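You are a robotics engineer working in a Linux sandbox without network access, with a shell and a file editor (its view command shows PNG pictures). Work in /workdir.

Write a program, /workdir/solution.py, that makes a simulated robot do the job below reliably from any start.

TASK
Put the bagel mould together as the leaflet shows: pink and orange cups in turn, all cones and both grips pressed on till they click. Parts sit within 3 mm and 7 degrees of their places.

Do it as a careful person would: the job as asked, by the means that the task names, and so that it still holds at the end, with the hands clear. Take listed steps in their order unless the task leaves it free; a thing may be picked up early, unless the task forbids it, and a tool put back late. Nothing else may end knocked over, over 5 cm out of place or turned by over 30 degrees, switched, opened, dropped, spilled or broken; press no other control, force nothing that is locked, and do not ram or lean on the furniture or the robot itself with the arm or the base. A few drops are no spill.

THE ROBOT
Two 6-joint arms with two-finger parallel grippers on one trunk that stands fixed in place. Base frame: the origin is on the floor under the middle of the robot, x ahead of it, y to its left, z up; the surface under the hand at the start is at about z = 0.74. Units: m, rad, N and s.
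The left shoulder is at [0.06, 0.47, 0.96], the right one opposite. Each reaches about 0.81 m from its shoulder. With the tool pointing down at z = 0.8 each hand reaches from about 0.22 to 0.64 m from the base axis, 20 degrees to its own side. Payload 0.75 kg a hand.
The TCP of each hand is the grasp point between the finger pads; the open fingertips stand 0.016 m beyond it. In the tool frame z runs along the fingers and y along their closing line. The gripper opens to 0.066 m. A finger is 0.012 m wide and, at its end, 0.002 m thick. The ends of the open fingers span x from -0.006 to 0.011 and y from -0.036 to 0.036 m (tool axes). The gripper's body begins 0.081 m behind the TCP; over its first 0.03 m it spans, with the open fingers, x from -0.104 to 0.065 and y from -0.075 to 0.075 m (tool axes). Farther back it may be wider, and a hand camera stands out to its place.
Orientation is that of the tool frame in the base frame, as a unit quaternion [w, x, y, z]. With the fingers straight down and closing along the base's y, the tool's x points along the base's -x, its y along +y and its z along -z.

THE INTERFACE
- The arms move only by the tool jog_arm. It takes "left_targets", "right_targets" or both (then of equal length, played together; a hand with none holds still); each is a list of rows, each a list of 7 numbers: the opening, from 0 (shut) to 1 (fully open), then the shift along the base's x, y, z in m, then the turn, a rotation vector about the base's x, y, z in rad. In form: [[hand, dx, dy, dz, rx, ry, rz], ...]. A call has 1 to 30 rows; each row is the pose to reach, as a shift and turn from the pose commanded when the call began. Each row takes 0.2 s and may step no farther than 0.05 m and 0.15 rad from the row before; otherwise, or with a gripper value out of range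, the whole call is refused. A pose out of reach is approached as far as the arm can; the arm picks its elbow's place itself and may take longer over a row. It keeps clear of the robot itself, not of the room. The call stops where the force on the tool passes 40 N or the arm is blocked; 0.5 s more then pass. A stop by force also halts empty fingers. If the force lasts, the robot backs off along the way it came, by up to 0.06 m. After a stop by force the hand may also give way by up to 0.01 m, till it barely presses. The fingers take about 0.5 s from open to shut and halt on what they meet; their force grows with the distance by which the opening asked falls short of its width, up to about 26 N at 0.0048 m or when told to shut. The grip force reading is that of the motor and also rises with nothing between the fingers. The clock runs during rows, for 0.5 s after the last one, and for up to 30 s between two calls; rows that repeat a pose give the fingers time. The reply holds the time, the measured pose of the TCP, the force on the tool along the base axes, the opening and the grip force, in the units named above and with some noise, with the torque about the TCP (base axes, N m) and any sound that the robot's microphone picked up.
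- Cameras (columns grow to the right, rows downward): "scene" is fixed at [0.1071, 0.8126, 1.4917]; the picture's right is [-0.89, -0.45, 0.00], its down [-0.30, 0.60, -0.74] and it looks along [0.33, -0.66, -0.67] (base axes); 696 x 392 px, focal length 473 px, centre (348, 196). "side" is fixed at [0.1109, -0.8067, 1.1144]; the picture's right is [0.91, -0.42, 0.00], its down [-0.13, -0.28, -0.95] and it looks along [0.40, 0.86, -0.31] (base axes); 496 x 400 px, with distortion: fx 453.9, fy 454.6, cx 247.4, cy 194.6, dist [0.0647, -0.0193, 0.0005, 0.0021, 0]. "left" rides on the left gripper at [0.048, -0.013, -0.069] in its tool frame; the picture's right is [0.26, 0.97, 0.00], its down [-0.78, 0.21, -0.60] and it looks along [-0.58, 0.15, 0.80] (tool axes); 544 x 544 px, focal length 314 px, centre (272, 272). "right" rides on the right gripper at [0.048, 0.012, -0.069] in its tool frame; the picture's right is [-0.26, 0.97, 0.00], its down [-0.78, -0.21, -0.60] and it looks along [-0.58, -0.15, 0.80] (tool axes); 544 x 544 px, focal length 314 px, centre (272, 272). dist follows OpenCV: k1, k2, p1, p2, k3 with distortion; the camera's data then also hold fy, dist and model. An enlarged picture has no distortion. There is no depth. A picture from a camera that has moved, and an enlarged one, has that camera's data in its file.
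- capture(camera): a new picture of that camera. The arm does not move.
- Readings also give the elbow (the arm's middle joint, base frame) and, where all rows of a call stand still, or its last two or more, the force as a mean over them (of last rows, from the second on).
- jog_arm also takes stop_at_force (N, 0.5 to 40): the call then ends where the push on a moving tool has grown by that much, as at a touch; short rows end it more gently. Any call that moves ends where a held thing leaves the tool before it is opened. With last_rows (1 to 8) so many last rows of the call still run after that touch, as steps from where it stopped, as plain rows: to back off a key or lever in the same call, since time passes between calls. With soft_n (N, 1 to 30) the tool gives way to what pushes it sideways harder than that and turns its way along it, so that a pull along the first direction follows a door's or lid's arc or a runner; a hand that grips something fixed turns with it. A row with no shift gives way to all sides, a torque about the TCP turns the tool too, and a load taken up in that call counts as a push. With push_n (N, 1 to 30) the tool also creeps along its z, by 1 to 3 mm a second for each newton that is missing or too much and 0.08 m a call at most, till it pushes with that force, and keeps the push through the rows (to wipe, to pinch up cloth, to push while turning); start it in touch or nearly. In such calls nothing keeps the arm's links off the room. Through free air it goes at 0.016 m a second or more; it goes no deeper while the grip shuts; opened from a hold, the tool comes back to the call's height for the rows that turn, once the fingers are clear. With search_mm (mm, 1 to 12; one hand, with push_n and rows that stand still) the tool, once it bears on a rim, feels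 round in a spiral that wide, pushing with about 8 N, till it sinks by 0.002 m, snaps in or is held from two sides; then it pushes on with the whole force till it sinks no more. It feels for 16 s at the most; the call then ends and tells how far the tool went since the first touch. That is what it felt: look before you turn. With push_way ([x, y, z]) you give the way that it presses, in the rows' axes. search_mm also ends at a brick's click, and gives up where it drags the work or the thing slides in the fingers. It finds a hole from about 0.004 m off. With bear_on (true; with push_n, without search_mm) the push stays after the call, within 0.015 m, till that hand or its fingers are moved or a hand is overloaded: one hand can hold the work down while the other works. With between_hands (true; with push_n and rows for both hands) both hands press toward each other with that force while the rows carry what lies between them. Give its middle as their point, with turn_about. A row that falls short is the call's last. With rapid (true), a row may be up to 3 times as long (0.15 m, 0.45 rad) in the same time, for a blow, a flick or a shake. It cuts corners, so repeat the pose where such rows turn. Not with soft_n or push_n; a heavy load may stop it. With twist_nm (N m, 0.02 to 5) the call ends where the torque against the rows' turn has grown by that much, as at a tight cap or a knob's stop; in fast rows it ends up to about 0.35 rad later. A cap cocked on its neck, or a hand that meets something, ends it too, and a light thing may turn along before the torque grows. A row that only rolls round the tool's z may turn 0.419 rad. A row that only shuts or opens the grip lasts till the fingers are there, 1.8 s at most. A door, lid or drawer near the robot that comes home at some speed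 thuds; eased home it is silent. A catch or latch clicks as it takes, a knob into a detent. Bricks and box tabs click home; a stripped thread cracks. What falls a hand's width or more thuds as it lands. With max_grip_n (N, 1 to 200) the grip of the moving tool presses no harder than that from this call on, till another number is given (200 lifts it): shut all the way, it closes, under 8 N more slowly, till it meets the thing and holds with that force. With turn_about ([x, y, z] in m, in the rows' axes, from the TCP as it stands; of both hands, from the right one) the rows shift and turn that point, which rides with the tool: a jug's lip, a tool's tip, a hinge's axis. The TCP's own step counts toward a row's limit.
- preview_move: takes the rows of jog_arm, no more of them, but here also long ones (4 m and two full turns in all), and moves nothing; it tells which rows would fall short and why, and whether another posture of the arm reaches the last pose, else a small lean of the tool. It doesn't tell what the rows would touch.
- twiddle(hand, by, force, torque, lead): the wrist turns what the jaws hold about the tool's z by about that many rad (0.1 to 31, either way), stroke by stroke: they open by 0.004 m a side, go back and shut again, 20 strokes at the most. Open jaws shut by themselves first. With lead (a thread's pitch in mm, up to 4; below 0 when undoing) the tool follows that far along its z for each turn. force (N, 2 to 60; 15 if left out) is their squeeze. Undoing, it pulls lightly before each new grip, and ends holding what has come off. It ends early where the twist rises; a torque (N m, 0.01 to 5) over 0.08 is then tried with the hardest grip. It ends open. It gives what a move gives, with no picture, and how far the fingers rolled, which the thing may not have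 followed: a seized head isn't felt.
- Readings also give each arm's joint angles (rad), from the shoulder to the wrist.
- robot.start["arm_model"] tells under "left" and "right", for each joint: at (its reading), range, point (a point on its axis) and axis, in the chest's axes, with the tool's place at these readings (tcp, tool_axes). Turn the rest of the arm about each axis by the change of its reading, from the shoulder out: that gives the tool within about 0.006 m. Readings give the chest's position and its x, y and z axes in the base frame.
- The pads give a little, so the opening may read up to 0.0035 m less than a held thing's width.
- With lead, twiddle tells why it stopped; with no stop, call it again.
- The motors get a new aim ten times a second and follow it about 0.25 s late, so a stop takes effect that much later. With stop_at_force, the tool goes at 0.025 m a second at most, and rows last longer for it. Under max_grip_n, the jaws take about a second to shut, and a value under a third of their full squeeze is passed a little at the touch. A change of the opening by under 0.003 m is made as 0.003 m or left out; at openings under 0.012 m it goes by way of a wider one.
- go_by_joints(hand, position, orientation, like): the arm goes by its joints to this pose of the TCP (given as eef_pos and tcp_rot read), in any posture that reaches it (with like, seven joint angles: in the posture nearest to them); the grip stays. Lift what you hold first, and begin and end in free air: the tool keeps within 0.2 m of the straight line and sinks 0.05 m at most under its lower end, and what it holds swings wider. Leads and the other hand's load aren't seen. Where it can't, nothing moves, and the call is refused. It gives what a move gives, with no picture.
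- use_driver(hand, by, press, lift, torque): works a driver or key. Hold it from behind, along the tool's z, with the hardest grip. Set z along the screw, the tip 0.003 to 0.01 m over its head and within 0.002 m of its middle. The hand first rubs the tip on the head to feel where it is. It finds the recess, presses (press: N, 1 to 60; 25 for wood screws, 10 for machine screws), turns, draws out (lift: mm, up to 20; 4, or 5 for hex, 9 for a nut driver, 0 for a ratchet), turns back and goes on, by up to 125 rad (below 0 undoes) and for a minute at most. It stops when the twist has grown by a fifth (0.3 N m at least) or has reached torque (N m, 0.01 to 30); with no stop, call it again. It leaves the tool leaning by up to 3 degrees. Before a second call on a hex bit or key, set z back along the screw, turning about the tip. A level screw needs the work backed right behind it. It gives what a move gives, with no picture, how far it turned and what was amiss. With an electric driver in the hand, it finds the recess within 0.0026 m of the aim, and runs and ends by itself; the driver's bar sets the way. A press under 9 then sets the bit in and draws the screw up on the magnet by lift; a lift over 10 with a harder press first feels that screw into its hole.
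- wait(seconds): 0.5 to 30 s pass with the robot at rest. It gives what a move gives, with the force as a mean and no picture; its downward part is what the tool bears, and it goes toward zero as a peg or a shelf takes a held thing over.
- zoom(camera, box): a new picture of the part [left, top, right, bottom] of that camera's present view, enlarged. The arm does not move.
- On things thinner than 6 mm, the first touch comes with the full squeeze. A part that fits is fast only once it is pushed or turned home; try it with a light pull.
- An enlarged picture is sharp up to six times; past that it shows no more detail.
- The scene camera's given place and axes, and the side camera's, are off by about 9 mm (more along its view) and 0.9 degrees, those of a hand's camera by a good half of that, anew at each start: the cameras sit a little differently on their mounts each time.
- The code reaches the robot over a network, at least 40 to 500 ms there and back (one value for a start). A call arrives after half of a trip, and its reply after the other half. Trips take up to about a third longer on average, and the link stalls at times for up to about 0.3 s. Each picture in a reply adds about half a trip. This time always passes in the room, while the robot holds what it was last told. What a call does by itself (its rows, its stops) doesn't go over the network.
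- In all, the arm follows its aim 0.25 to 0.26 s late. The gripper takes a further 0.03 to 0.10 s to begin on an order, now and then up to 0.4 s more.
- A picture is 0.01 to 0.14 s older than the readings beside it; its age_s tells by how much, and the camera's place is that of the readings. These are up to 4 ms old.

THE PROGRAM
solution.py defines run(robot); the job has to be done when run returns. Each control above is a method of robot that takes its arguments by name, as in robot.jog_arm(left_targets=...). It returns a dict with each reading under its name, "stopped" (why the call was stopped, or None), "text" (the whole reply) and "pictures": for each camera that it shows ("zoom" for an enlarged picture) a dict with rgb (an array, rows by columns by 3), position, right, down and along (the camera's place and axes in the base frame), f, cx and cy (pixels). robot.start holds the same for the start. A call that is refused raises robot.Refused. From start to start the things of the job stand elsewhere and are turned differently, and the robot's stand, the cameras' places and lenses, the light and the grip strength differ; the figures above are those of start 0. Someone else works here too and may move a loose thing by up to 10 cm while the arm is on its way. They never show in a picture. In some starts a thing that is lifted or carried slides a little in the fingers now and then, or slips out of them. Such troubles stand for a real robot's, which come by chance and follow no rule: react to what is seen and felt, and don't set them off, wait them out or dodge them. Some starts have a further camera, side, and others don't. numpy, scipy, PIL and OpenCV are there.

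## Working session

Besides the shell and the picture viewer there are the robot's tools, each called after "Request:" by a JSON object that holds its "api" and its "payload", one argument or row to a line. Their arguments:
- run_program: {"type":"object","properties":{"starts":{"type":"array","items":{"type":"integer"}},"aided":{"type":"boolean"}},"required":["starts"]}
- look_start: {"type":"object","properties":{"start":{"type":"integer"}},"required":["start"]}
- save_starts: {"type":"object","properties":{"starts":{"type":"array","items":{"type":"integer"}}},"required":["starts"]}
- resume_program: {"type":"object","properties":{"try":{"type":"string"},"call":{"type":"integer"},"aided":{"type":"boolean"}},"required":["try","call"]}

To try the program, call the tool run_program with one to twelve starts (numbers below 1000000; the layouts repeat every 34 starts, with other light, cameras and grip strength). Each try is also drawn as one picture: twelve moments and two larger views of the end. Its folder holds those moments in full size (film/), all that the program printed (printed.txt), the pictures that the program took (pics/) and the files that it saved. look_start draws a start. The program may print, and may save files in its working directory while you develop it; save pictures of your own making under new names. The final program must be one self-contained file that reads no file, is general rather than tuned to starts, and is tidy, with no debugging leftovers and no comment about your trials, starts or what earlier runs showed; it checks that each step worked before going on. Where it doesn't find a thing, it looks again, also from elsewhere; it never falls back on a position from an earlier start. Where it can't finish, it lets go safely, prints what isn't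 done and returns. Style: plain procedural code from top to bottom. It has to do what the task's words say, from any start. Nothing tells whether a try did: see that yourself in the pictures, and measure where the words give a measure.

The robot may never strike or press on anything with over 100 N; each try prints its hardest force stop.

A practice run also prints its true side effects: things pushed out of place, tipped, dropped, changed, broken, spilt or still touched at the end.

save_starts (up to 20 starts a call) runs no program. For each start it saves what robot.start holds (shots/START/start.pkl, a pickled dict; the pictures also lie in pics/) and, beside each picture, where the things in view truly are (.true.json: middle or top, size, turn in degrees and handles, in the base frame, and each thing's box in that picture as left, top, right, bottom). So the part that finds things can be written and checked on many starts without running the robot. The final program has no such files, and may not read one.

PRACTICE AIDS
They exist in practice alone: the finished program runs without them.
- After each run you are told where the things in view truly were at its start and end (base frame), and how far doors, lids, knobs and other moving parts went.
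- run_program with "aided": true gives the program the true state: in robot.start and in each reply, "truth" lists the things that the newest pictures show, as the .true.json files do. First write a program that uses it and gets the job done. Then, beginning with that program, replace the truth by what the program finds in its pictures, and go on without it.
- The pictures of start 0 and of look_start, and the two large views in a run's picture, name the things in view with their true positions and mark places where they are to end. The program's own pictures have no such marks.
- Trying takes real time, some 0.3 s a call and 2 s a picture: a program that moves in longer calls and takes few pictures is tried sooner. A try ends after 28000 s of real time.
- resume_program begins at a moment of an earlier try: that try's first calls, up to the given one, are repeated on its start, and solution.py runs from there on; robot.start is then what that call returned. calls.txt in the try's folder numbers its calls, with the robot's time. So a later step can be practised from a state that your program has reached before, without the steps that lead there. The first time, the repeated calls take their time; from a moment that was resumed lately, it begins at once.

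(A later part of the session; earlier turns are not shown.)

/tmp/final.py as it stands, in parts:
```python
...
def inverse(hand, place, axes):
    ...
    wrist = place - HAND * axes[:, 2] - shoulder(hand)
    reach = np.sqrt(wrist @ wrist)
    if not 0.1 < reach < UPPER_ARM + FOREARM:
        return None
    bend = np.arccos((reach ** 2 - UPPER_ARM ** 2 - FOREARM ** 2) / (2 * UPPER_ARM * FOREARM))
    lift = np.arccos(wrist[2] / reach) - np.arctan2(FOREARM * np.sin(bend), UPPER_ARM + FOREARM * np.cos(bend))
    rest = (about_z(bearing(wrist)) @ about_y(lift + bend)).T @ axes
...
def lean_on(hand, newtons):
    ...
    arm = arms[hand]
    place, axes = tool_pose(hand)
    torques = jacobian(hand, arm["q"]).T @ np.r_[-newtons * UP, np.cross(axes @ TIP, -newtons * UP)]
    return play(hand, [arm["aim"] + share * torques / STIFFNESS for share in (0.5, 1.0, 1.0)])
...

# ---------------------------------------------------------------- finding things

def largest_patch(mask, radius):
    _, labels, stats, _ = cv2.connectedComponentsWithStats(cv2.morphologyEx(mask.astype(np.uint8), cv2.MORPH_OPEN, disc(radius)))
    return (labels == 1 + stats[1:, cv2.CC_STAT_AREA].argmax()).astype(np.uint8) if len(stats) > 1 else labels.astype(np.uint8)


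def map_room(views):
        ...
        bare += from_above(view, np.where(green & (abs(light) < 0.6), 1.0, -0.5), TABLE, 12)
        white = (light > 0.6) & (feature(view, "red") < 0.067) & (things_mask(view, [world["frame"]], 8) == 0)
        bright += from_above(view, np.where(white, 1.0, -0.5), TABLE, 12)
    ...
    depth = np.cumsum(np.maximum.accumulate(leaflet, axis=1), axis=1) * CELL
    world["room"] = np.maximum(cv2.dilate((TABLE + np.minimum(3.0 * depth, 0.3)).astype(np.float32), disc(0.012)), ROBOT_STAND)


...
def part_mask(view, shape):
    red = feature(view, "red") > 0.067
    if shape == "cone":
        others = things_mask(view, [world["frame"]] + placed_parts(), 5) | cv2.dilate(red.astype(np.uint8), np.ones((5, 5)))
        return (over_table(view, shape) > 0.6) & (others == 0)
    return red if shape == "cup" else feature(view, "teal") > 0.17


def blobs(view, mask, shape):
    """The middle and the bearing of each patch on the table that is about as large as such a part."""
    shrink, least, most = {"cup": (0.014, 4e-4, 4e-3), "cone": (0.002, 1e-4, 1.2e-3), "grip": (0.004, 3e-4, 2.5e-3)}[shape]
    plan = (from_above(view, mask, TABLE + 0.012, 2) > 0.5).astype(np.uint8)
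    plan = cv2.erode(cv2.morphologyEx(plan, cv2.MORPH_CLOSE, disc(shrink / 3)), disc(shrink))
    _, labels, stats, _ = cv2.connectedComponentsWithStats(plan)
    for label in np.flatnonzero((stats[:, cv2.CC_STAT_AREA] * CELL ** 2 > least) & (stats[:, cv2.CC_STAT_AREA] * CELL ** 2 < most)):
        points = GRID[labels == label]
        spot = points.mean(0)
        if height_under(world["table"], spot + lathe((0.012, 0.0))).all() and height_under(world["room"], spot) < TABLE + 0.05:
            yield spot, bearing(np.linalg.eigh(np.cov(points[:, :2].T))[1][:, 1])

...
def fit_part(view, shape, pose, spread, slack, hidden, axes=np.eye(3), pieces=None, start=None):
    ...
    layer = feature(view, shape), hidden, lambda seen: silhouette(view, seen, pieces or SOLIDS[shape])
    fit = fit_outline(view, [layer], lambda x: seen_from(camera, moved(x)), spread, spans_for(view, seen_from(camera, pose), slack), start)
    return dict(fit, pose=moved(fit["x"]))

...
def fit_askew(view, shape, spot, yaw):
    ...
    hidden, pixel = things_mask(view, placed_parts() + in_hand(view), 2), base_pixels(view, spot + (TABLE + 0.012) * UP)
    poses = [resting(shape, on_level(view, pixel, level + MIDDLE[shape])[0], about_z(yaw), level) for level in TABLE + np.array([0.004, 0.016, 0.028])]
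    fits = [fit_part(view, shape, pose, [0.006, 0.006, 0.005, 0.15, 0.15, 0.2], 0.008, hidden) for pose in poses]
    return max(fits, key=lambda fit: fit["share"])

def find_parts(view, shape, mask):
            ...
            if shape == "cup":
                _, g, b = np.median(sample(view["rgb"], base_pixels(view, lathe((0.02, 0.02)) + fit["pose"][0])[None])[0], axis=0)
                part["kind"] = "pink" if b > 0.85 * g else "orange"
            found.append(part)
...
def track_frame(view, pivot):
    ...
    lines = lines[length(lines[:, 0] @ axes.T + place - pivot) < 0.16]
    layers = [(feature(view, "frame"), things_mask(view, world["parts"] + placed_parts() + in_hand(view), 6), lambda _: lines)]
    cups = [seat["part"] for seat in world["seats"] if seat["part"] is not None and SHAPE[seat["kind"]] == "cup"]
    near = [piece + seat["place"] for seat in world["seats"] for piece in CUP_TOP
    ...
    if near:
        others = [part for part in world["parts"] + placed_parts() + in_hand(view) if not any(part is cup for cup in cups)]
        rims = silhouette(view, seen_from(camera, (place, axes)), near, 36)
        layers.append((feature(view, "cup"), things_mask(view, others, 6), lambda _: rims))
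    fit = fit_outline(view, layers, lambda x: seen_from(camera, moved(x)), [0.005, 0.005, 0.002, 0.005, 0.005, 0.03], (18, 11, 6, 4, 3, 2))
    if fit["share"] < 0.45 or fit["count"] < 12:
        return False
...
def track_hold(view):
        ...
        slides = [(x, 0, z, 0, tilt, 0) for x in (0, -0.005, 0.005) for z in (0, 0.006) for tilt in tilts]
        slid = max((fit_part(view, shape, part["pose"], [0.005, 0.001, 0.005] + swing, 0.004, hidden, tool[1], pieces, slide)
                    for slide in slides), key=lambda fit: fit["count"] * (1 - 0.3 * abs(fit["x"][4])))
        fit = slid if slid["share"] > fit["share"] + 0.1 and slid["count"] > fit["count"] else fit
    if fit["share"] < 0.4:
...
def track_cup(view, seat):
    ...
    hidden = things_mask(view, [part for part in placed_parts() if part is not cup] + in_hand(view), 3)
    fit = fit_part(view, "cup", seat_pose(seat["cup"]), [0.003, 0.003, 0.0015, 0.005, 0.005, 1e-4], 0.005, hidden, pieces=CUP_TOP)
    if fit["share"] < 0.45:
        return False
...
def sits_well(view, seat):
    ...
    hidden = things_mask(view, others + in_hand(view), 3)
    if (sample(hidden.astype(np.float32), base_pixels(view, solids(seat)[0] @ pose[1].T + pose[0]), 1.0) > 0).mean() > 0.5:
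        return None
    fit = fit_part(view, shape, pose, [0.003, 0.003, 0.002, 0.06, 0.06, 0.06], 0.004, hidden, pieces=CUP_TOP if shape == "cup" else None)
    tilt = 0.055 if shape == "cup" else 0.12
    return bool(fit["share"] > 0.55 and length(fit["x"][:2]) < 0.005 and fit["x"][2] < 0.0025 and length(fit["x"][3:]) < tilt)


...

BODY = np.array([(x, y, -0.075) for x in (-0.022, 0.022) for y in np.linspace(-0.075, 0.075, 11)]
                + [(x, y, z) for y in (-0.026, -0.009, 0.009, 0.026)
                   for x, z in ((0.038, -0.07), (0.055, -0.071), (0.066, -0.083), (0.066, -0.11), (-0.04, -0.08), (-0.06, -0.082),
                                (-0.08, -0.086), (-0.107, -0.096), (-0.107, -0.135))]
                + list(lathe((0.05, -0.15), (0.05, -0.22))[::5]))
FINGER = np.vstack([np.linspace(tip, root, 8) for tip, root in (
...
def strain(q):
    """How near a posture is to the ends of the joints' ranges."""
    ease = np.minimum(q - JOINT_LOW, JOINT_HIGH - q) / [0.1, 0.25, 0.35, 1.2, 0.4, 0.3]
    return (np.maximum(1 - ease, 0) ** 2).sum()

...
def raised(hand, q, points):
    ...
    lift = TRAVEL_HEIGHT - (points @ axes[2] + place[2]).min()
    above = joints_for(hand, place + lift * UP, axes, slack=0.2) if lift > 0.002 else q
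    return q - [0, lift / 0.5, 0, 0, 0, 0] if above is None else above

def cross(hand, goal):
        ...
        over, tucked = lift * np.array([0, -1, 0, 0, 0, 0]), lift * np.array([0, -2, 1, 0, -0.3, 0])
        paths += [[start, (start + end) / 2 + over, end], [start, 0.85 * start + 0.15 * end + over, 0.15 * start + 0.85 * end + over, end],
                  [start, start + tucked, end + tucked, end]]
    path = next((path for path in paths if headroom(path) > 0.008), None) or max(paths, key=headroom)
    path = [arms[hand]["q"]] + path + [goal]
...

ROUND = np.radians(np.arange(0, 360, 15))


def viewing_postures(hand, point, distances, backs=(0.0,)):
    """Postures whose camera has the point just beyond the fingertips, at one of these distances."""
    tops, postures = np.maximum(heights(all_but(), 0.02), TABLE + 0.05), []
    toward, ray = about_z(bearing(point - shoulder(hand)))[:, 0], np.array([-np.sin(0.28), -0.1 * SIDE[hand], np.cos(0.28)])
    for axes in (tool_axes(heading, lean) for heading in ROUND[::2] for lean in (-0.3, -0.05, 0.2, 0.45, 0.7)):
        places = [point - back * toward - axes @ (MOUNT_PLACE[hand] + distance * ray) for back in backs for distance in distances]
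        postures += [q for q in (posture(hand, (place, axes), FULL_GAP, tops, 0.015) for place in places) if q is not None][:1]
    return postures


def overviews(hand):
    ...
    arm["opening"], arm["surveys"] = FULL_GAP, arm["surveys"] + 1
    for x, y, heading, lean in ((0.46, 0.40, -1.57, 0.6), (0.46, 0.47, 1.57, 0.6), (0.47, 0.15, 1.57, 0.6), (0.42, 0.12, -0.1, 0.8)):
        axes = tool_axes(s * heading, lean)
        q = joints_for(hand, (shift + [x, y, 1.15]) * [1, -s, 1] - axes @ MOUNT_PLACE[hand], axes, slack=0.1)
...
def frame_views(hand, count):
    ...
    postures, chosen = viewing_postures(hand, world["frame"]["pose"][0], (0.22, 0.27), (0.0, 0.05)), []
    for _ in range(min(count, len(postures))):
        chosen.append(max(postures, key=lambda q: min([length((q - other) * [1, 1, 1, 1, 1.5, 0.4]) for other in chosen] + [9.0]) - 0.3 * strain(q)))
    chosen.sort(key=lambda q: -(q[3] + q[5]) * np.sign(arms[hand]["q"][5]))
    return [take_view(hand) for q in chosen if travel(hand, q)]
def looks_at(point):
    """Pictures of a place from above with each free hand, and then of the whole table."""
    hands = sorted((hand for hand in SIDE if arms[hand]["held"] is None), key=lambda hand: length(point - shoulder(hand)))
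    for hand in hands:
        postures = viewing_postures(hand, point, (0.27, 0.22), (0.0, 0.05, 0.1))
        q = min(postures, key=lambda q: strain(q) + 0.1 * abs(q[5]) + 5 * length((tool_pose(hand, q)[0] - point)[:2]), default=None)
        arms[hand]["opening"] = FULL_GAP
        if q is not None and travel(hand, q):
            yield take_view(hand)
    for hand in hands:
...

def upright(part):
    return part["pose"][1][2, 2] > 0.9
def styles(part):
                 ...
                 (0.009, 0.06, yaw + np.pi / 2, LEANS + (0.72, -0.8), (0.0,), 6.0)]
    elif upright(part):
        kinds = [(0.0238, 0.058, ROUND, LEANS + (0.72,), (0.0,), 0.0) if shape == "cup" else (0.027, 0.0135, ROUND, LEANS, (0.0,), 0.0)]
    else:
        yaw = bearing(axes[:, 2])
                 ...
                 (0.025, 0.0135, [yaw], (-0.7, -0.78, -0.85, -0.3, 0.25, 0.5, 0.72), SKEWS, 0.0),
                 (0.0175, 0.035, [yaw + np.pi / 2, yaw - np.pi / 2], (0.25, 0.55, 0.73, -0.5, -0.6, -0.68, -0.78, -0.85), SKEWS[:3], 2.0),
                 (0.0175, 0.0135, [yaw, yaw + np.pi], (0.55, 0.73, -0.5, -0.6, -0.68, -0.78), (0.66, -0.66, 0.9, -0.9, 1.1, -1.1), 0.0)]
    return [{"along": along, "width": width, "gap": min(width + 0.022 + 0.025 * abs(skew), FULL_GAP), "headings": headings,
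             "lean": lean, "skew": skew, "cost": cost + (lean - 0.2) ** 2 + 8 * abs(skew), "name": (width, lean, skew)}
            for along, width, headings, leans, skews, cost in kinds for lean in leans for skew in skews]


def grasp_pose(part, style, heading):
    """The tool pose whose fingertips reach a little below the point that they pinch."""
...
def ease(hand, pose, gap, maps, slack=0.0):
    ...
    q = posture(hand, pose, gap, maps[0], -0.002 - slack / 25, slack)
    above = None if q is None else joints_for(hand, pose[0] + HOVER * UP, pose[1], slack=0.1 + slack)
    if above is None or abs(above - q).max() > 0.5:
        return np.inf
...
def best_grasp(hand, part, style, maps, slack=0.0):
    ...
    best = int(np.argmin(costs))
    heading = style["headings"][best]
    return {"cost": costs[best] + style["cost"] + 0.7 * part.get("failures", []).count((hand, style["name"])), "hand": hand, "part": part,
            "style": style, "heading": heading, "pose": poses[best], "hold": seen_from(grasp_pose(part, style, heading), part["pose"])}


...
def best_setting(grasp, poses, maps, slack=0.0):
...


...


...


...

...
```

```bash
cd /workdir/dev; cat util.py | head -30; cat ribtest.py; cat > tidy1.py <<'E'
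import sys; sys.path.insert(0,'.')
from util import sub
f='p1_arm.py'
sub(f,'''    reach = np.sqrt(wrist @ wrist)
    if not 0.1 < reach < UPPER_ARM + FOREARM:
        return None
    bend = np.arccos((reach ** 2 - UPPER_ARM ** 2 - FOREARM ** 2) / (2 * UPPER_ARM * FOREARM))
    lift = np.arccos(wrist[2] / reach)''','''    span = np.sqrt(wrist @ wrist)
    if not 0.1 < span < UPPER_ARM + FOREARM:
        return None
    bend = np.arccos((span ** 2 - UPPER_ARM ** 2 - FOREARM ** 2) / (2 * UPPER_ARM * FOREARM))
    lift = np.arccos(wrist[2] / span)''')
sub(f,'''    place, axes = tool_pose(hand)
    torques = jacobian(hand, arm["q"]).T @ np.r_[-newtons * UP, np.cross(axes @ TIP, -newtons * UP)]''','''    torques = jacobian(hand, arm["q"]).T @ np.r_[-newtons * UP, np.cross(tool_pose(hand)[1] @ TIP, -newtons * UP)]''')

f='p2_see.py'
sub(f,'def slab(half_x, half_y, corner, *heights):\n    """A rounded rectangle at these heights."""','def slab(half_x, half_y, corner, *levels):\n    """A rounded rectangle at these levels."""')
sub(f,'[1::2] for z in heights)','[1::2] for z in levels)')
sub(f,'''def lathe(*rings):
''','''def lathe(*rings):
    """Points on circles round the z axis, each given by its radius and level."""
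''')
sub(f,'''    for a, b, count, skirt in (((-0.125, -0.0918), (0.125, -0.0918), 50, True), ((0.1336, -0.085), (0.1336, -0.045), 12, True),
                               ((0.137, -0.0395), (0.154, -0.0354), 12, False), ((0.1597, -0.029), (0.1597, 0.029), 30, False),
                               ((0.154, 0.0354), (0.137, 0.0395), 12, False), ((0.1336, 0.045), (0.1336, 0.085), 12, True)):
''','''    for a, b, count, skirt in (((-0.125, -0.0918), (0.125, -0.0918), 50, True),
                               ((0.1336, -0.085), (0.1336, -0.045), 12, True),
                               ((0.137, -0.0395), (0.154, -0.0354), 12, False),
                               ((0.1597, -0.029), (0.1597, 0.029), 30, False),
                               ((0.154, 0.0354), (0.137, 0.0395), 12, False),
                               ((0.1336, 0.045), (0.1336, 0.085), 12, True)):
''')
sub(f,'''    arm = arms[hand]
    axes = Rotation.from_matrix(np.array([picture[k] for k in ("right", "down", "along")]).T).as_matrix() @ MOUNT_AXES[hand].T
''','''    arm = arms[hand]
    given = Rotation.from_matrix(np.array([picture[key] for key in ("right", "down", "along")]).T)
    axes = given.as_matrix() @ MOUNT_AXES[hand].T
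''')
sub(f,'''    flat = cv2.remap(image, spots.reshape(len(spots), -1, 2).astype(np.float32), None, cv2.INTER_LINEAR, borderValue=outside)
    return flat.reshape(spots.shape[:-1] + image.shape[2:])''','''    rows = spots.reshape(len(spots), -1, 2).astype(np.float32)
    values = cv2.remap(image, rows, None, cv2.INTER_LINEAR, borderValue=outside)
    return values.reshape(spots.shape[:-1] + image.shape[2:])''')
sub(f,'''        run = np.r_[0.0, np.cumsum(length(np.diff(spot[loop], axis=0)))]
        marks = np.linspace(0.0, run[-1], int(np.clip(run[-1] / 4, 24, most)))
        row = np.array([np.interp(marks, run, column) for column in piece[loop].T]).T
        outer = [all(cv2.pointPolygonTest(spots[j][hulls[j]], (float(u), float(v)), True) < 0.2 for j in range(len(pieces)) if j != i)
''','''        along = np.r_[0.0, np.cumsum(length(np.diff(spot[loop], axis=0)))]
        marks = np.linspace(0.0, along[-1], int(np.clip(along[-1] / 4, 24, most)))
        row = np.array([np.interp(marks, along, column) for column in piece[loop].T]).T
        others = [spots[j][hulls[j]] for j in range(len(pieces)) if j != i]
        outer = [all(cv2.pointPolygonTest(other, (float(u), float(v)), True) < 0.2 for other in others)
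''')
sub(f,'''    across = spots[:, None] + normals[:, None] * offsets[:, None]
    fall = -ndimage.gaussian_filter1d(sample(image, np.clip(across, 0, np.array(hidden.shape[::-1]) - 1)), 1.3, axis=1, order=1)
''','''    across = np.clip(spots[:, None] + normals[:, None] * offsets[:, None], 0, np.array(hidden.shape[::-1]) - 1)
    fall = -ndimage.gaussian_filter1d(sample(image, across), 1.3, axis=1, order=1)
''')
sub(f,'''        matches = [match_edges(view, image, hidden, pose_of(x), lines_at(pose_of(x)), span) for image, hidden, lines_at in layers]
''','''        pose = pose_of(x)
        matches = [match_edges(view, image, hidden, pose, lines_at(pose), span) for image, hidden, lines_at in layers]
''')
sub(f,'''    return sample(np.where(finger_mask(view, margin), 0, image).astype(np.float32), base_pixels(view, GRID + height * UP))''','''    open_view = np.where(finger_mask(view, margin), 0, image).astype(np.float32)
    return sample(open_view, base_pixels(view, GRID + height * UP))''')
sub(f,'''    return cv2.dilate(((feature(view, "red") > 0.067) | (feature(view, "teal") > 0.17)).astype(np.uint8), np.ones((7, 7)))''','''    tinted = (feature(view, "red") > RED) | (feature(view, "teal") > TEAL)
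    return cv2.dilate(tinted.astype(np.uint8), np.ones((7, 7)))''')
sub(f,'''# ---------------------------------------------------------------- pictures

''','''# ---------------------------------------------------------------- pictures

# The least tint that tells a cup, and a grip.
RED, TEAL = 0.067, 0.17


''')
sub(f,'''    finds = [(cv2.minMaxLoc(cv2.matchTemplate(plan, frame_stencil(yaw), cv2.TM_CCORR)), yaw) for yaw in np.radians(np.arange(0, 180, 4))]
''','''    finds = [(cv2.minMaxLoc(cv2.matchTemplate(plan, frame_stencil(yaw), cv2.TM_CCORR)), yaw)
             for yaw in np.radians(np.arange(0, 180, 4))]
''')
sub(f,'''        sighted = sight_frame(view, (GRID[2 * (row + 48), 2 * (column + 48)] + (TABLE + PLATE) * UP, about_z(yaw)), sight)
''','''        place = GRID[2 * (row + 48), 2 * (column + 48)] + (TABLE + PLATE) * UP
        sighted = sight_frame(view, (place, about_z(yaw)), sight)
''')
sub(f,'''    fit = fit_outline(view, [(feature(view, "frame"), finger_mask(view, 8) | coloured(view), lambda _: lines)], lambda x: nudged(rough, x),
                      [0.03, 0.03, 0.03, 0.1, 0.1, 0.1], (20, 14, 9, 6, 4, 3, 2))
''','''    layer = feature(view, "frame"), finger_mask(view, 8) | coloured(view), lambda _: lines
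    fit = fit_outline(view, [layer], lambda x: nudged(rough, x), [0.03] * 3 + [0.1] * 3, (20, 14, 9, 6, 4, 3, 2))
''')
sub(f,'''    mount, tool = (MOUNT_PLACE[hand], MOUNT_AXES[hand]), (np.zeros(3), np.eye(3))
''','''    nominal, tool = (MOUNT_PLACE[hand], MOUNT_AXES[hand]), (np.zeros(3), np.eye(3))
''')
sub(f,'line_normals(views[0], seen_from(mount, tool), lines)','line_normals(views[0], seen_from(nominal, tool), lines)')
sub(f,'pixels(views[0], seen_from(mount, tool), lines.mean','pixels(views[0], seen_from(nominal, tool), lines.mean')
sub(f,'''    fit = fit_outline(views[0], [(image, np.zeros(image.shape), lambda _: lines)], lambda x: seen_from(nudged(mount, x), tool),
                      [0.01, 0.01, 0.01, 0.012, 0.012, 0.012], (8, 5, 3, 2), np.r_[shifts[contrast.argmax()], 0, 0, 0])
    arms[hand]["mount"], arms[hand]["camera"] = nudged(mount, fit["x"]), nudged(mount, fit["x"])
''','''    layer = image, np.zeros(image.shape), lambda _: lines
    fit = fit_outline(views[0], [layer], lambda x: seen_from(nudged(nominal, x), tool), [0.01] * 3 + [0.012] * 3,
                      (8, 5, 3, 2), np.r_[shifts[contrast.argmax()], 0, 0, 0])
    arms[hand]["mount"] = arms[hand]["camera"] = nudged(nominal, fit["x"])
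''')
sub(f,'''"""Fits each arm's joint offsets, and the frame's pose, to (view, frame in camera) pairs. Returns each pair's miss."""''','''"""Fits each arm's joint offsets, and the frame's pose, to (view, frame in camera) pairs. Returns their misses."""''')
sub(f,'''    spread = np.r_[0.1, 0.1, 0.3, np.tile([0.02, 0.012, 0.012, 0.06, 0.06, 0.06] + [0.003] * 3 + [0.0004] * 3 + [0.006] * 3, 2)]
''','''    joints, base, camera_mount = [0.02, 0.012, 0.012, 0.06, 0.06, 0.06], [0.003] * 3, [0.0004] * 3 + [0.006] * 3
    spread = np.r_[0.1, 0.1, 0.3, np.tile(joints + base + camera_mount, 2)]
''')

f='p3_find.py'
sub(f,'''    _, labels, stats, _ = cv2.connectedComponentsWithStats(cv2.morphologyEx(mask.astype(np.uint8), cv2.MORPH_OPEN, disc(radius)))
    return (labels == 1 + stats[1:, cv2.CC_STAT_AREA].argmax()).astype(np.uint8) if len(stats) > 1 else labels.astype(np.uint8)
''','''    patches = cv2.morphologyEx(mask.astype(np.uint8), cv2.MORPH_OPEN, disc(radius))
    count, labels, stats, _ = cv2.connectedComponentsWithStats(patches)
    return (labels == 1 + stats[1:, cv2.CC_STAT_AREA].argmax()).astype(np.uint8) if count > 1 else patches
''')
sub(f,'(feature(view, "red") < 0.067) & (things','(feature(view, "red") < RED) & (things')
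sub(f,'''    world["room"] = np.maximum(cv2.dilate((TABLE + np.minimum(3.0 * depth, 0.3)).astype(np.float32), disc(0.012)), ROBOT_STAND)
''','''    slope = (TABLE + np.minimum(3.0 * depth, 0.3)).astype(np.float32)
    world["room"] = np.maximum(cv2.dilate(slope, disc(0.012)), ROBOT_STAND)
''')
sub(f,'''    red = feature(view, "red") > 0.067
    if shape == "cone":
        others = things_mask(view, [world["frame"]] + placed_parts(), 5) | cv2.dilate(red.astype(np.uint8), np.ones((5, 5)))
        return (over_table(view, shape) > 0.6) & (others == 0)
    return red if shape == "cup" else feature(view, "teal") > 0.17
''','''    red = feature(view, "red") > RED
    if shape == "cone":
        cups = cv2.dilate(red.astype(np.uint8), np.ones((5, 5)))
        others = things_mask(view, [world["frame"]] + placed_parts(), 5) | cups
        return (over_table(view, shape) > 0.6) & (others == 0)
    return red if shape == "cup" else feature(view, "teal") > TEAL
''')
sub(f,'''    shrink, least, most = {"cup": (0.014, 4e-4, 4e-3), "cone": (0.002, 1e-4, 1.2e-3), "grip": (0.004, 3e-4, 2.5e-3)}[shape]
''','''    shrink, least, most = PATCH[shape]
''')
sub(f,'''# ---------------------------------------------------------------- finding things

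''','''# ---------------------------------------------------------------- finding things

# By how much a part's patch is shrunk to part it from its neighbours, and the least and most area that is left.
PATCH = {"cup": (0.014, 4e-4, 4e-3), "cone": (0.002, 1e-4, 1.2e-3), "grip": (0.004, 3e-4, 2.5e-3)}


''')
sub(f,'''    for label in np.flatnonzero((stats[:, cv2.CC_STAT_AREA] * CELL ** 2 > least) & (stats[:, cv2.CC_STAT_AREA] * CELL ** 2 < most)):
''','''    areas = stats[:, cv2.CC_STAT_AREA] * CELL ** 2
    for label in np.flatnonzero((areas > least) & (areas < most)):
''')
sub(f,'''        if height_under(world["table"], spot + lathe((0.012, 0.0))).all() and height_under(world["room"], spot) < TABLE + 0.05:
''','''        on_table = height_under(world["table"], spot + lathe((0.012, 0.0))).all()
        if on_table and height_under(world["room"], spot) < TABLE + 0.05:
''')
sub(f,'''    fit = fit_outline(view, [layer], lambda x: seen_from(camera, moved(x)), spread, spans_for(view, seen_from(camera, pose), slack), start)
''','''    spans = spans_for(view, seen_from(camera, pose), slack)
    fit = fit_outline(view, [layer], lambda x: seen_from(camera, moved(x)), spread, spans, start)
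''')
sub(f,'''    poses = [resting(shape, on_level(view, pixel, level + MIDDLE[shape])[0], about_z(yaw), level) for level in TABLE + np.array([0.004, 0.016, 0.028])]
''','''    poses = [resting(shape, on_level(view, pixel, level + MIDDLE[shape])[0], about_z(yaw), level)
             for level in TABLE + np.array([0.004, 0.016, 0.028])]
''')
sub(f,'''                _, g, b = np.median(sample(view["rgb"], base_pixels(view, lathe((0.02, 0.02)) + fit["pose"][0])[None])[0], axis=0)
''','''                inside = base_pixels(view, lathe((0.02, 0.02)) + fit["pose"][0])
                _, g, b = np.median(sample(view["rgb"], inside[None])[0], axis=0)
''')
sub(f,'''    arm = arms[view["hand"]]
    return [] if arm["held"] is None else [dict(arm["held"], pose=carried(tool_pose(view["hand"], view["q"]), arm["hold"]))]
''','''    arm, tool = arms[view["hand"]], tool_pose(view["hand"], view["q"])
    return [] if arm["held"] is None else [dict(arm["held"], pose=carried(tool, arm["hold"]))]
''')
sub(f,'''    layers = [(feature(view, "frame"), things_mask(view, world["parts"] + placed_parts() + in_hand(view), 6), lambda _: lines)]
''','''    parts = world["parts"] + placed_parts() + in_hand(view)
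    layers = [(feature(view, "frame"), things_mask(view, parts, 6), lambda _: lines)]
''')
sub(f,'''        others = [part for part in world["parts"] + placed_parts() + in_hand(view) if not any(part is cup for cup in cups)]
''','''        others = [part for part in parts if not any(part is cup for cup in cups)]
''')
sub(f,'''    fit = fit_outline(view, layers, lambda x: seen_from(camera, moved(x)), [0.005, 0.005, 0.002, 0.005, 0.005, 0.03], (18, 11, 6, 4, 3, 2))
''','''    spread = [0.005, 0.005, 0.002, 0.005, 0.005, 0.03]
    fit = fit_outline(view, layers, lambda x: seen_from(camera, moved(x)), spread, (18, 11, 6, 4, 3, 2))
''')
sub(f,'''        slid = max((fit_part(view, shape, part["pose"], [0.005, 0.001, 0.005] + swing, 0.004, hidden, tool[1], pieces, slide)
                    for slide in slides), key=lambda fit: fit["count"] * (1 - 0.3 * abs(fit["x"][4])))
''','''        fits = [fit_part(view, shape, part["pose"], [0.005, 0.001, 0.005] + swing, 0.004, hidden, tool[1], pieces, slide)
                for slide in slides]
        slid = max(fits, key=lambda fit: fit["count"] * (1 - 0.3 * abs(fit["x"][4])))
''')
sub(f,'''    fit = fit_part(view, "cup", seat_pose(seat["cup"]), [0.003, 0.003, 0.0015, 0.005, 0.005, 1e-4], 0.005, hidden, pieces=CUP_TOP)
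''','''    spread = [0.003, 0.003, 0.0015, 0.005, 0.005, 1e-4]
    fit = fit_part(view, "cup", seat_pose(seat["cup"]), spread, 0.005, hidden, pieces=CUP_TOP)
''')
sub(f,'''        note("sits cone", np.median(sample(feature(view, "red"), spots)) * 100, np.median(sample(over_table(view, "cone"), spots)))
        return bool(np.median(sample(feature(view, "red"), spots)) < 0.055 and np.median(sample(over_table(view, "cone"), spots)) > 0.4)
    others = [part for part in placed_parts() if part is not seat["part"] and (shape == "cup" or part["kind"] != "cone")]
''','''        red, white = (np.median(sample(image, spots)) for image in (feature(view, "red"), over_table(view, "cone")))
        note("sits cone", red * 100, white)
        return bool(red < 0.055 and white > 0.4)
    others = [part for part in placed_parts()
              if part is not seat["part"] and (shape == "cup" or part["kind"] != "cone")]
''')
sub(f,'''    if (sample(hidden.astype(np.float32), base_pixels(view, solids(seat)[0] @ pose[1].T + pose[0]), 1.0) > 0).mean() > 0.5:
        return None
    fit = fit_part(view, shape, pose, [0.003, 0.003, 0.002, 0.06, 0.06, 0.06], 0.004, hidden, pieces=CUP_TOP if shape == "cup" else None)
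''','''    spots = base_pixels(view, solids(seat)[0] @ pose[1].T + pose[0])
    if (sample(hidden.astype(np.float32), spots, 1.0) > 0).mean() > 0.5:
        return None
    pieces, tilt = (CUP_TOP, 0.055) if shape == "cup" else (SOLIDS[shape], 0.12)
    fit = fit_part(view, shape, pose, [0.003, 0.003, 0.002, 0.06, 0.06, 0.06], 0.004, hidden, pieces=pieces)
''')
sub(f,'''    tilt = 0.055 if shape == "cup" else 0.12
    return bool(fit["share"] > 0.55 and length(fit["x"][:2]) < 0.005 and fit["x"][2] < 0.0025 and length(fit["x"][3:]) < tilt)
''','''    miss = fit["x"]
    return bool(fit["share"] > 0.55 and length(miss[:2]) < 0.005 and miss[2] < 0.0025 and length(miss[3:]) < tilt)
''')

f='p4_plan.py'
sub(f,'''BODY = np.array([(x, y, -0.075)''','''# Points on the hand, in its tool frame: the slide, the camera and its bracket, the wrist; and one finger.
BODY = np.array([(x, y, -0.075)''')
sub(f,'''                   for x, z in ((0.038, -0.07), (0.055, -0.071), (0.066, -0.083), (0.066, -0.11), (-0.04, -0.08), (-0.06, -0.082),
                                (-0.08, -0.086), (-0.107, -0.096), (-0.107, -0.135))]
''','''                   for x, z in ((0.038, -0.07), (0.055, -0.071), (0.066, -0.083), (0.066, -0.11), (-0.04, -0.08),
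                                (-0.06, -0.082), (-0.08, -0.086), (-0.107, -0.096), (-0.107, -0.135))]
''')
sub(f,'''    ease = np.minimum(q - JOINT_LOW, JOINT_HIGH - q) / [0.1, 0.25, 0.35, 1.2, 0.4, 0.3]
    return (np.maximum(1 - ease, 0) ** 2).sum()''','''    spare = np.minimum(q - JOINT_LOW, JOINT_HIGH - q) / [0.1, 0.25, 0.35, 1.2, 0.4, 0.3]
    return (np.maximum(1 - spare, 0) ** 2).sum()''')
sub(f,'''    above = joints_for(hand, place + lift * UP, axes, slack=0.2) if lift > 0.002 else q
    return q - [0, lift / 0.5, 0, 0, 0, 0] if above is None else above''','''    high = joints_for(hand, place + lift * UP, axes, slack=0.2) if lift > 0.002 else q
    return q - [0, lift / 0.5, 0, 0, 0, 0] if high is None else high''')
sub(f,'''    above = None if q is None else joints_for(hand, pose[0] + HOVER * UP, pose[1], slack=0.1 + slack)
    if above is None or abs(above - q).max() > 0.5:''','''    high = None if q is None else joints_for(hand, pose[0] + HOVER * UP, pose[1], slack=0.1 + slack)
    if high is None or abs(high - q).max() > 0.5:''')
sub(f,'''        paths += [[start, (start + end) / 2 + over, end], [start, 0.85 * start + 0.15 * end + over, 0.15 * start + 0.85 * end + over, end],
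''','''        paths += [[start, (start + end) / 2 + over, end],
                  [start, 0.85 * start + 0.15 * end + over, 0.15 * start + 0.85 * end + over, end],
''')
sub(f,'''    toward, ray = about_z(bearing(point - shoulder(hand)))[:, 0], np.array([-np.sin(0.28), -0.1 * SIDE[hand], np.cos(0.28)])
''','''    toward = about_z(bearing(point - shoulder(hand)))[:, 0]
    ray = np.array([-np.sin(0.28), -0.1 * SIDE[hand], np.cos(0.28)])
''')
sub(f,'''        places = [point - back * toward - axes @ (MOUNT_PLACE[hand] + distance * ray) for back in backs for distance in distances]
        postures += [q for q in (posture(hand, (place, axes), FULL_GAP, tops, 0.015) for place in places) if q is not None][:1]
''','''        places = [point - back * toward - axes @ (MOUNT_PLACE[hand] + distance * ray)
                  for back in backs for distance in distances]
        choices = [posture(hand, (place, axes), FULL_GAP, tops, 0.015) for place in places]
        postures += [q for q in choices if q is not None][:1]
''')
sub(f,'''    for x, y, heading, lean in ((0.46, 0.40, -1.57, 0.6), (0.46, 0.47, 1.57, 0.6), (0.47, 0.15, 1.57, 0.6), (0.42, 0.12, -0.1, 0.8)):
''','''    for x, y, heading, lean in OUTLOOKS:
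''')
sub(f,'''ROUND = np.radians(np.arange(0, 360, 15))
''','''ROUND = np.radians(np.arange(0, 360, 15))

# Where a camera surveys the table from: ahead, to its arm's own side, with the hand's heading and lean.
OUTLOOKS = ((0.46, 0.40, -1.57, 0.6), (0.46, 0.47, 1.57, 0.6), (0.47, 0.15, 1.57, 0.6), (0.42, 0.12, -0.1, 0.8))
''')
sub(f,'''    for _ in range(min(count, len(postures))):
        chosen.append(max(postures, key=lambda q: min([length((q - other) * [1, 1, 1, 1, 1.5, 0.4]) for other in chosen] + [9.0]) - 0.3 * strain(q)))
''','''
    def novelty(q):
        return min([length((q - other) * [1, 1, 1, 1, 1.5, 0.4]) for other in chosen], default=9.0) - 0.3 * strain(q)

    for _ in range(min(count, len(postures))):
        chosen.append(max(postures, key=novelty))
''')
sub(f,'''    hands = sorted((hand for hand in SIDE if arms[hand]["held"] is None), key=lambda hand: length(point - shoulder(hand)))
''','''    hands = [hand for hand in SIDE if arms[hand]["held"] is None]
    hands.sort(key=lambda hand: length(point - shoulder(hand)))
''')
sub(f,'''        q = min(postures, key=lambda q: strain(q) + 0.1 * abs(q[5]) + 5 * length((tool_pose(hand, q)[0] - point)[:2]), default=None)
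        arms[hand]["opening"] = FULL_GAP
        if q is not None and travel(hand, q):
''','''        costs = [strain(q) + 0.1 * abs(q[5]) + 5 * length((tool_pose(hand, q)[0] - point)[:2]) for q in postures]
        arms[hand]["opening"] = FULL_GAP
        if postures and travel(hand, postures[np.argmin(costs)]):
''')
sub(f,'''    elif upright(part):
        kinds = [(0.0238, 0.058, ROUND, LEANS + (0.72,), (0.0,), 0.0) if shape == "cup" else (0.027, 0.0135, ROUND, LEANS, (0.0,), 0.0)]
''','''    elif shape == "cup":
        kinds = [(0.0238, 0.058, ROUND, LEANS + (0.72,), (0.0,), 0.0)]
    elif upright(part):
        kinds = [(0.027, 0.0135, ROUND, LEANS, (0.0,), 0.0)]
''')
sub(f,'''                 (0.0175, 0.035, [yaw + np.pi / 2, yaw - np.pi / 2], (0.25, 0.55, 0.73, -0.5, -0.6, -0.68, -0.78, -0.85), SKEWS[:3], 2.0),
                 (0.0175, 0.0135, [yaw, yaw + np.pi], (0.55, 0.73, -0.5, -0.6, -0.68, -0.78), (0.66, -0.66, 0.9, -0.9, 1.1, -1.1), 0.0)]
    return [{"along": along, "width": width, "gap": min(width + 0.022 + 0.025 * abs(skew), FULL_GAP), "headings": headings,
             "lean": lean, "skew": skew, "cost": cost + (lean - 0.2) ** 2 + 8 * abs(skew), "name": (width, lean, skew)}
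''','''                 (0.0175, 0.035, [yaw + np.pi / 2, yaw - np.pi / 2],
                  (0.25, 0.55, 0.73, -0.5, -0.6, -0.68, -0.78, -0.85), SKEWS[:3], 2.0),
                 (0.0175, 0.0135, [yaw, yaw + np.pi],
                  (0.55, 0.73, -0.5, -0.6, -0.68, -0.78), (0.66, -0.66, 0.9, -0.9, 1.1, -1.1), 0.0)]
    return [{"along": along, "width": width, "gap": min(width + 0.022 + 0.025 * abs(skew), FULL_GAP),
             "headings": headings, "lean": lean, "skew": skew, "name": (width, lean, skew),
             "cost": cost + (lean - 0.2) ** 2 + 8 * abs(skew)}
''')
sub(f,'''    heading = style["headings"][best]
    return {"cost": costs[best] + style["cost"] + 0.7 * part.get("failures", []).count((hand, style["name"])), "hand": hand, "part": part,
            "style": style, "heading": heading, "pose": poses[best], "hold": seen_from(grasp_pose(part, style, heading), part["pose"])}
''','''    heading, failures = style["headings"][best], part.get("failures", []).count((hand, style["name"]))
    return {"cost": costs[best] + style["cost"] + 0.7 * failures, "hand": hand, "part": part, "style": style,
            "heading": heading, "pose": poses[best], "hold": seen_from(grasp_pose(part, style, heading), part["pose"])}
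''')
sub(f,'''    return cheapest({"cost": ease(grasp["hand"], holding(grasp["hold"], pose), release_gap(grasp), maps, slack), "pose": pose} for pose in poses)
''','''    """The easiest of these poses to set a held thing in."""
    hand, hold, gap = grasp["hand"], grasp["hold"], release_gap(grasp)
    return cheapest({"cost": ease(hand, holding(hold, pose), gap, maps, slack), "pose": pose} for pose in poses)
''')
sub(f,'''    bare = (cv2.erode(world["table"], disc(0.02)) > 0) & (heights(all_but(part), 0.002) < TABLE + 0.001) & (world["reserved"] == 0)
    return cv2.distanceTransform(bare.astype(np.uint8), cv2.DIST_L2, 5) * CELL - (0.016 if part["kind"] == "cone" else 0.033)
''','''    bare = (cv2.erode(world["table"], disc(0.02)) > 0) & (heights(all_but(part), 0.002) < TABLE + 0.001)
    distance = cv2.distanceTransform((bare & (world["reserved"] == 0)).astype(np.uint8), cv2.DIST_L2, 5) * CELL
    return distance - (0.016 if part["kind"] == "cone" else 0.033)
''')
sub(f,'''                    ways.append(dict(grasp, cost=grasp["cost"] + setting["cost"] + 4 * tilt, spot=spot, stand=stand, goal=setting["pose"]))
''','''                    cost = grasp["cost"] + setting["cost"] + 4 * tilt
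                    ways.append(dict(grasp, cost=cost, spot=spot, stand=stand, goal=setting["pose"]))
''')
sub(f,'''    return way if way["cost"] < 6.0 or upright(part) else cheapest([way, plan_move(part, False, [], middle(part), cost_to_stand)])
''','''    if way["cost"] < 6.0 or upright(part):
        return way
    return cheapest([way, plan_move(part, False, [], middle(part), cost_to_stand)])
''')
sub(f,'''    taker, ways = min(SIDE, key=lambda hand: length(place - shoulder(hand))), [dict(direct, cost=direct["cost"] - 1.5)]
    for part in parts:
        ways.append(plan_move(part, True, [taker], place, lambda moved, maps: plan_mount(moved, seat, maps, known)["cost"]))
''','''
    def cost_to_mount(moved, maps):
        return plan_mount(moved, seat, maps, known)["cost"]

    taker, ways = min(SIDE, key=lambda hand: length(place - shoulder(hand))), [dict(direct, cost=direct["cost"] - 1.5)]
    for part in parts:
        ways.append(plan_move(part, True, [taker], place, cost_to_mount))
''')
sub(f,'''    cv2.fillConvexPoly(world["reserved"], cv2.convexHull(np.round(cell_of(points[points[:, 2] < TRAVEL_HEIGHT])).astype(np.int32)), 1)
''','''    cells = np.round(cell_of(points[points[:, 2] < TRAVEL_HEIGHT])).astype(np.int32)
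    cv2.fillConvexPoly(world["reserved"], cv2.convexHull(cells), 1)
''')
sub(f,'''    return [{"kind": "frame", "pose": pose}] + [{"kind": seat["kind"], "pose": carried(pose, (seat["place"], seat["axes"]))} for seat in world["seats"]]
''','''    parts = [{"kind": seat["kind"], "pose": carried(pose, (seat["place"], seat["axes"]))} for seat in world["seats"]]
    return [{"kind": "frame", "pose": pose}] + parts
''')
sub(f,'''    parts = [part for part, seat in zip(mould_at(pose)[1:], world["seats"]) if seat["part"] is None and SHAPE[seat["kind"]] != "cup"]
''','''    parts = [part for part, seat in zip(mould_at(pose)[1:], world["seats"])
             if seat["part"] is None and SHAPE[seat["kind"]] != "cup"]
''')
sub(f,'''    return max(spans, default=0.0) < 0.71 and all(cheapest(grasps(parts[i], [world["room"]] * 2))["cost"] < limit for i in np.argsort(spans)[::-1])
''','''    costs = (cheapest(grasps(parts[i], [world["room"]] * 2))["cost"] for i in np.argsort(spans)[::-1])
    return max(spans, default=0.0) < 0.71 and all(cost < limit for cost in costs)
''')
sub(f,'''    things = mould_at(pose)
    maps = height_maps(things[:1] + [thing for thing, seat in zip(things[1:], world["seats"]) if seat["part"] is not None])
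''','''    frame, *parts = mould_at(pose)
    maps = height_maps([frame] + [other for other, seat in zip(parts, world["seats"]) if seat["part"] is not None])
''')
sub(f,'''    webs = [((a + b) / 2 - 0.0015 * UP, bearing(b - a), 0.025, 0.0) for i, a in enumerate(holes) for b in holes[:i] if length(b - a) < 0.09]
    for place, across, width, cost in webs + [(rib + 0.008 * UP, 0.0, 0.004, 2.0) for rib in empty if abs(rib[1]) < 0.01]:
        pose = carried(world["frame"]["pose"], (place, about_z(across)))
        for lean in (0.25, 0.0, 0.45, -0.3, -0.55):
            yield {"kind": "frame", "pose": pose}, {"along": 0.0, "width": width, "gap": width + 0.022, "lean": lean, "skew": 0.0, "name": None,
                                                    "headings": bearing(pose[1][:, 1]) + np.array([0.0, np.pi]), "cost": cost + 5 * length(place)}
''','''    webs = [((a + b) / 2 - 0.0015 * UP, bearing(b - a), 0.025, 0.0)
            for i, a in enumerate(holes) for b in holes[:i] if length(b - a) < 0.09]
    ribs = [(rib + 0.008 * UP, 0.0, 0.004, 2.0) for rib in empty if abs(rib[1]) < 0.01]
    for place, across, width, cost in webs + ribs:
        handle = {"kind": "frame", "pose": carried(world["frame"]["pose"], (place, about_z(across)))}
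        headings = bearing(handle["pose"][1][:, 1]) + np.array([0.0, np.pi])
        for lean in (0.25, 0.0, 0.45, -0.3, -0.55):
            yield handle, {"along": 0.0, "width": width, "gap": width + 0.022, "headings": headings, "lean": lean,
                           "skew": 0.0, "name": None, "cost": cost + 5 * length(place)}
''')
sub(f,'''"""The least shift of the frame that frees these parts and has all seats well within reach, and where to take hold for it."""''','''"""The least shift of the frame that frees these parts and has all seats well within reach, and how to hold it."""''')
sub(f,'''    goals = [nudged(start, np.array([x, y, 0, 0, 0, yaw])) for x in np.arange(-0.12, 0.061, 0.015) for y in np.arange(-0.12, 0.121, 0.03)
             for yaw in np.radians([0, -13, 13, -26, 26, -45, 45])]
''','''    goals = [nudged(start, np.array([x, y, 0, 0, 0, yaw])) for x in np.arange(-0.12, 0.061, 0.015)
             for y in np.arange(-0.12, 0.121, 0.03) for yaw in np.radians([0, -13, 13, -26, 26, -45, 45])]
''')
sub(f,'''        if height_under(free, rim @ goal[1].T + goal[0]).all() and within_reach(goal, 0.6) and all(hindrance(goal, part) < 2 for part in hemmed):
            way = cheapest(dict(grasp, cost=grasp["cost"] + best_setting(grasp, [goal], maps)["cost"], goal=goal) for grasp in holds)
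''','''        on_table = height_under(free, rim @ goal[1].T + goal[0]).all()
        if on_table and within_reach(goal, 0.6) and all(hindrance(goal, part) < 2 for part in hemmed):
            way = cheapest(dict(grasp, cost=grasp["cost"] + best_setting(grasp, [goal], maps)["cost"], goal=goal)
                           for grasp in holds)
''')

f='p5_job.py'
sub(f,'''SQUEEZE = {"cup": 8.0, "cone": 200.0, "grip": 200.0, "frame": 200.0}
''','''# The most force that the fingers may use on each thing, and how far above its seat a part begins to enter.
SQUEEZE = {"cup": 8.0, "cone": 200.0, "grip": 200.0, "frame": 200.0}
''')
sub(f,'''            choices.insert(0, (way["spot"], table_poses(grasp, way["spot"], True) if way["stand"] and part["kind"] != "grip" else [way["goal"]]))
''','''            any_spin = way["stand"] and part["kind"] != "grip"
            choices.insert(0, (way["spot"], table_poses(grasp, way["spot"], True) if any_spin else [way["goal"]]))
''')
sub(f,'''        clear = height_under(elbow_room(part), setting["spot"]) > 0.005 and ease(hand, pose, release_gap(grasp), height_maps(all_but()), 0.05) < np.inf
''','''        clear = (height_under(elbow_room(part), setting["spot"]) > 0.005
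                 and ease(hand, pose, release_gap(grasp), height_maps(all_but()), 0.05) < np.inf)
''')
sub(f,'''            part["pose"] = resting(SHAPE[part["kind"]], setting["spot"], np.eye(3)) if upright(part) and part["kind"] != "grip" else part["pose"]
            part["failures"] = part["failures"] if way["spot"] is None else []
''','''            if upright(part) and part["kind"] != "grip":
                part["pose"] = resting(SHAPE[part["kind"]], setting["spot"], np.eye(3))
            if way["spot"] is not None:
                part["failures"] = []
''')
sub(f,'''"""The pose from which the shoulder alone brings the tool down to the entry, and the way that the held part comes."""''','''"""The pose from which the shoulder alone brings the tool down to the entry, and the held part's way there."""''')
sub(f,'''        setting = best_setting(held_grasp(hand), seat_poses(seat), seat_maps(seat), 0.02) if seat_is_ready(seat) else NO_WAY
        if not possible(setting):
''','''        setting = best_setting(held_grasp(hand), seat_poses(seat), seat_maps(seat), 0.02)
        if not seat_is_ready(seat) or not possible(setting):
''')
sub(f,'''    cups = [{"kind": "pink" if ((axes @ (hole * [0, 1, 0]))[0] < 0) == (hole[0] != 0) else "orange", "place": hole - FLANGE * UP,
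             "axes": np.eye(3)} for hole in holes]
''','''    cups = [{"kind": "pink" if ((axes @ (hole * [0, 1, 0]))[0] < 0) == (hole[0] != 0) else "orange",
             "place": hole - FLANGE * UP, "axes": np.eye(3)} for hole in holes]
''')
sub(f,'''    if view and track_frame(view, way["part"]["pose"][0]) and pinch(dict(way, pose=holding(way["hold"], world["frame"]["pose"]))):
''','''    seen = view is not None and track_frame(view, way["part"]["pose"][0])
    if seen and pinch(dict(way, pose=holding(way["hold"], world["frame"]["pose"]))):
''')
sub(f,'''"""Fetches the parts that the filled mould would put out of reach, and slides the frame to where all seats can be reached."""''','''"""Fetches the parts that the filled mould would hem in, and slides the frame to where all seats are in reach."""''')
sub(f,'''        awkward = in_way + [part for part in parts if cheapest(grasps(part, maps))["cost"] > 3.0 and part.get("moves", 0) < 3]
        way = next(filter(possible, map(plan_aside, awkward)), None) or next(filter(possible, map(plan_unblocking, awkward)), None)
''','''        awkward = in_way + [part for part in parts
                            if cheapest(grasps(part, maps))["cost"] > 3.0 and part.get("moves", 0) < 3]
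        way = first_way(plan_aside, awkward) or first_way(plan_unblocking, awkward)
''')
sub(f,'''    way = next(filter(possible, map(plan_aside, strays)), None) or plan_step(seat, parts)
    if not possible(way):
        way = next(filter(possible, map(plan_unblocking, parts)), NO_WAY)
''','''    way = first_way(plan_aside, strays) or plan_step(seat, parts)
    if not possible(way):
        way = first_way(plan_unblocking, parts) or NO_WAY
''')
sub('p4_plan.py','''def upright(part):''','''def first_way(plan, parts):
    """The plan for the first of these parts that has one, or None."""
    return next(filter(possible, map(plan, parts)), None)


def upright(part):''')
E
python3 tidy1.py; python3 mkfinal.py /tmp/final.py; awk 'length($0)>120{print FNR": "$0}' /tmp/final.py; python3 unused.py /tmp/final.py
cat > equiv.py <<'E'
# replays logged runs through the present sources; the calls must be the same
import sys,os,glob,pickle,numpy as np,cv2
class Done(BaseException): pass
def check(name,src):
    d='/workdir/runs/'+name; G={'note':lambda *a:None}; exec(compile(src,'sol','exec'),G)
    L=pickle.load(open(d+'/log.pkl','rb')); fs=[f for f in sorted(glob.glob(d+'/pics/*.png'),key=lambda f:int(os.path.basename(f).split('_')[0])) if not os.path.basename(f).startswith('000')]
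    st=dict(i=0,p=0,worst=0)
    class R:
        class Refused(Exception): pass
        start=pickle.load(open(d+'/start.pkl','rb'))
        def __getattr__(s,name):
            def g(**kw):
                if st['i']>=len(L) or L[st['i']][0]!=name or set(kw)!=set(L[st['i']][1]): raise Done
                for k,v in kw.items():
                    o=L[st['i']][1][k]
                    if isinstance(v,str):
                        if v!=o: raise Done
                    elif np.shape(v)!=np.shape(o): raise Done
                    else: st['worst']=max(st['worst'],abs(np.array(v)-o).max())
                r=dict(L[st['i']][2]); st['i']+=1
                if name in('capture','zoom'):
                    c=list(r['pictures'])[0]; r['pictures']={c:dict(r['pictures'][c],rgb=cv2.imread(fs[st['p']])[:,:,::-1].copy())}; st['p']+=1
                return r
            return g
    try: G['run'](R())
    except Done: pass
    print(name,'matched',st['i'],'of',len(L),'worst',st['worst'])
src=''.join(open(f).read() for f in sys.argv[1].split(','))
for n in sys.argv[2:]: check(n,src)
E
nproc; for n in 016_start64 016_start67 016_start70 014_start23 014_start26 014_start37; do case $n in 016*) s=/tmp/final.py,ribtest.py;; *) s=/tmp/final.py;; esac; OMP_NUM_THREADS=1 python3 equiv.py $s $n & done; wait
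```

```text
import sys,json,pickle,glob,os
sys.path.insert(0,'/workdir/dev')
from kin import *
def load(f):
    f=f[:-4] if f.endswith('.png') else f
    j=json.load(open(f+'.json'))
    p={k:(np.array(v) if isinstance(v,list) else v) for k,v in j.items()}
    p['rgb']=cv2.imread(f+'.png')[:,:,::-1].copy()
    return p
def project(pic, P):
    d = np.asarray(P) - pic['position']
    z = d @ pic['along']
    return np.stack([pic['cx'] + pic['f'] * (d @ pic['right']) / z, pic['cy'] + pic['f'] * (d @ pic['down']) / z], -1)
def things(i):
    T=[]
    for f in glob.glob(f'/workdir/shots/{i%34}/pics/*.true.json'):
        for t in json.load(open(f))['things']:
            if not any(u['name']==t['name'] and u['centre']==t['centre'] for u in T): T.append(t)
    return T
def cam_R(pic):
    M=np.array([pic['right'],pic['down'],pic['along']]).T
    u,_,v=np.linalg.svd(M); return u@v

def sub(f,*pairs):
    s=open(f).read()
    for a,b in zip(pairs[::2],pairs[1::2]):
        assert s.count(a)==1,(f,a,s.count(a)); s=s.replace(a,b)
    open(f,'w').write(s)
_wt, _wr, _st = work_toward, within_reach, {}
def work_toward(seat):
    global within_reach
    if missing().count("cone") == 4 and not _st:
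        _st["done"] = True; p0 = world["frame"]["pose"][0]
        within_reach = lambda pose, limit: length(pose[0] - p0) > 0.045 and _wr(pose, limit)
        _pd = plan_drag
        def once(h):
            global within_reach
            return _pd(h)
        _df = drag_frame
        def df(way):
            global within_reach
            within_reach = _wr; _df(way)
        globals()["drag_frame"] = df
        note("RIBTEST"); make_room(2.0); within_reach = _wr
    _wt(seat)
1804 lines
841:         fits = [fit_part(view, shape, part["pose"], [0.005, 0.001, 0.005] + swing, 0.004, hidden, tool[1], pieces, slide)
unused top: ['run']
2
The mould is complete.
016_start70 matched 593 of 593 worst 0
014_start26 matched 602 of 610 worst 0
Not done: these seats are empty: grip
016_start64 matched 610 of 610 worst 0
The mould is complete.
014_start37 matched 612 of 612 worst 0
014_start23 matched 634 of 655 worst 0.10811450262531097
The mould is complete.
016_start67 matched 594 of 594 worst 0
```

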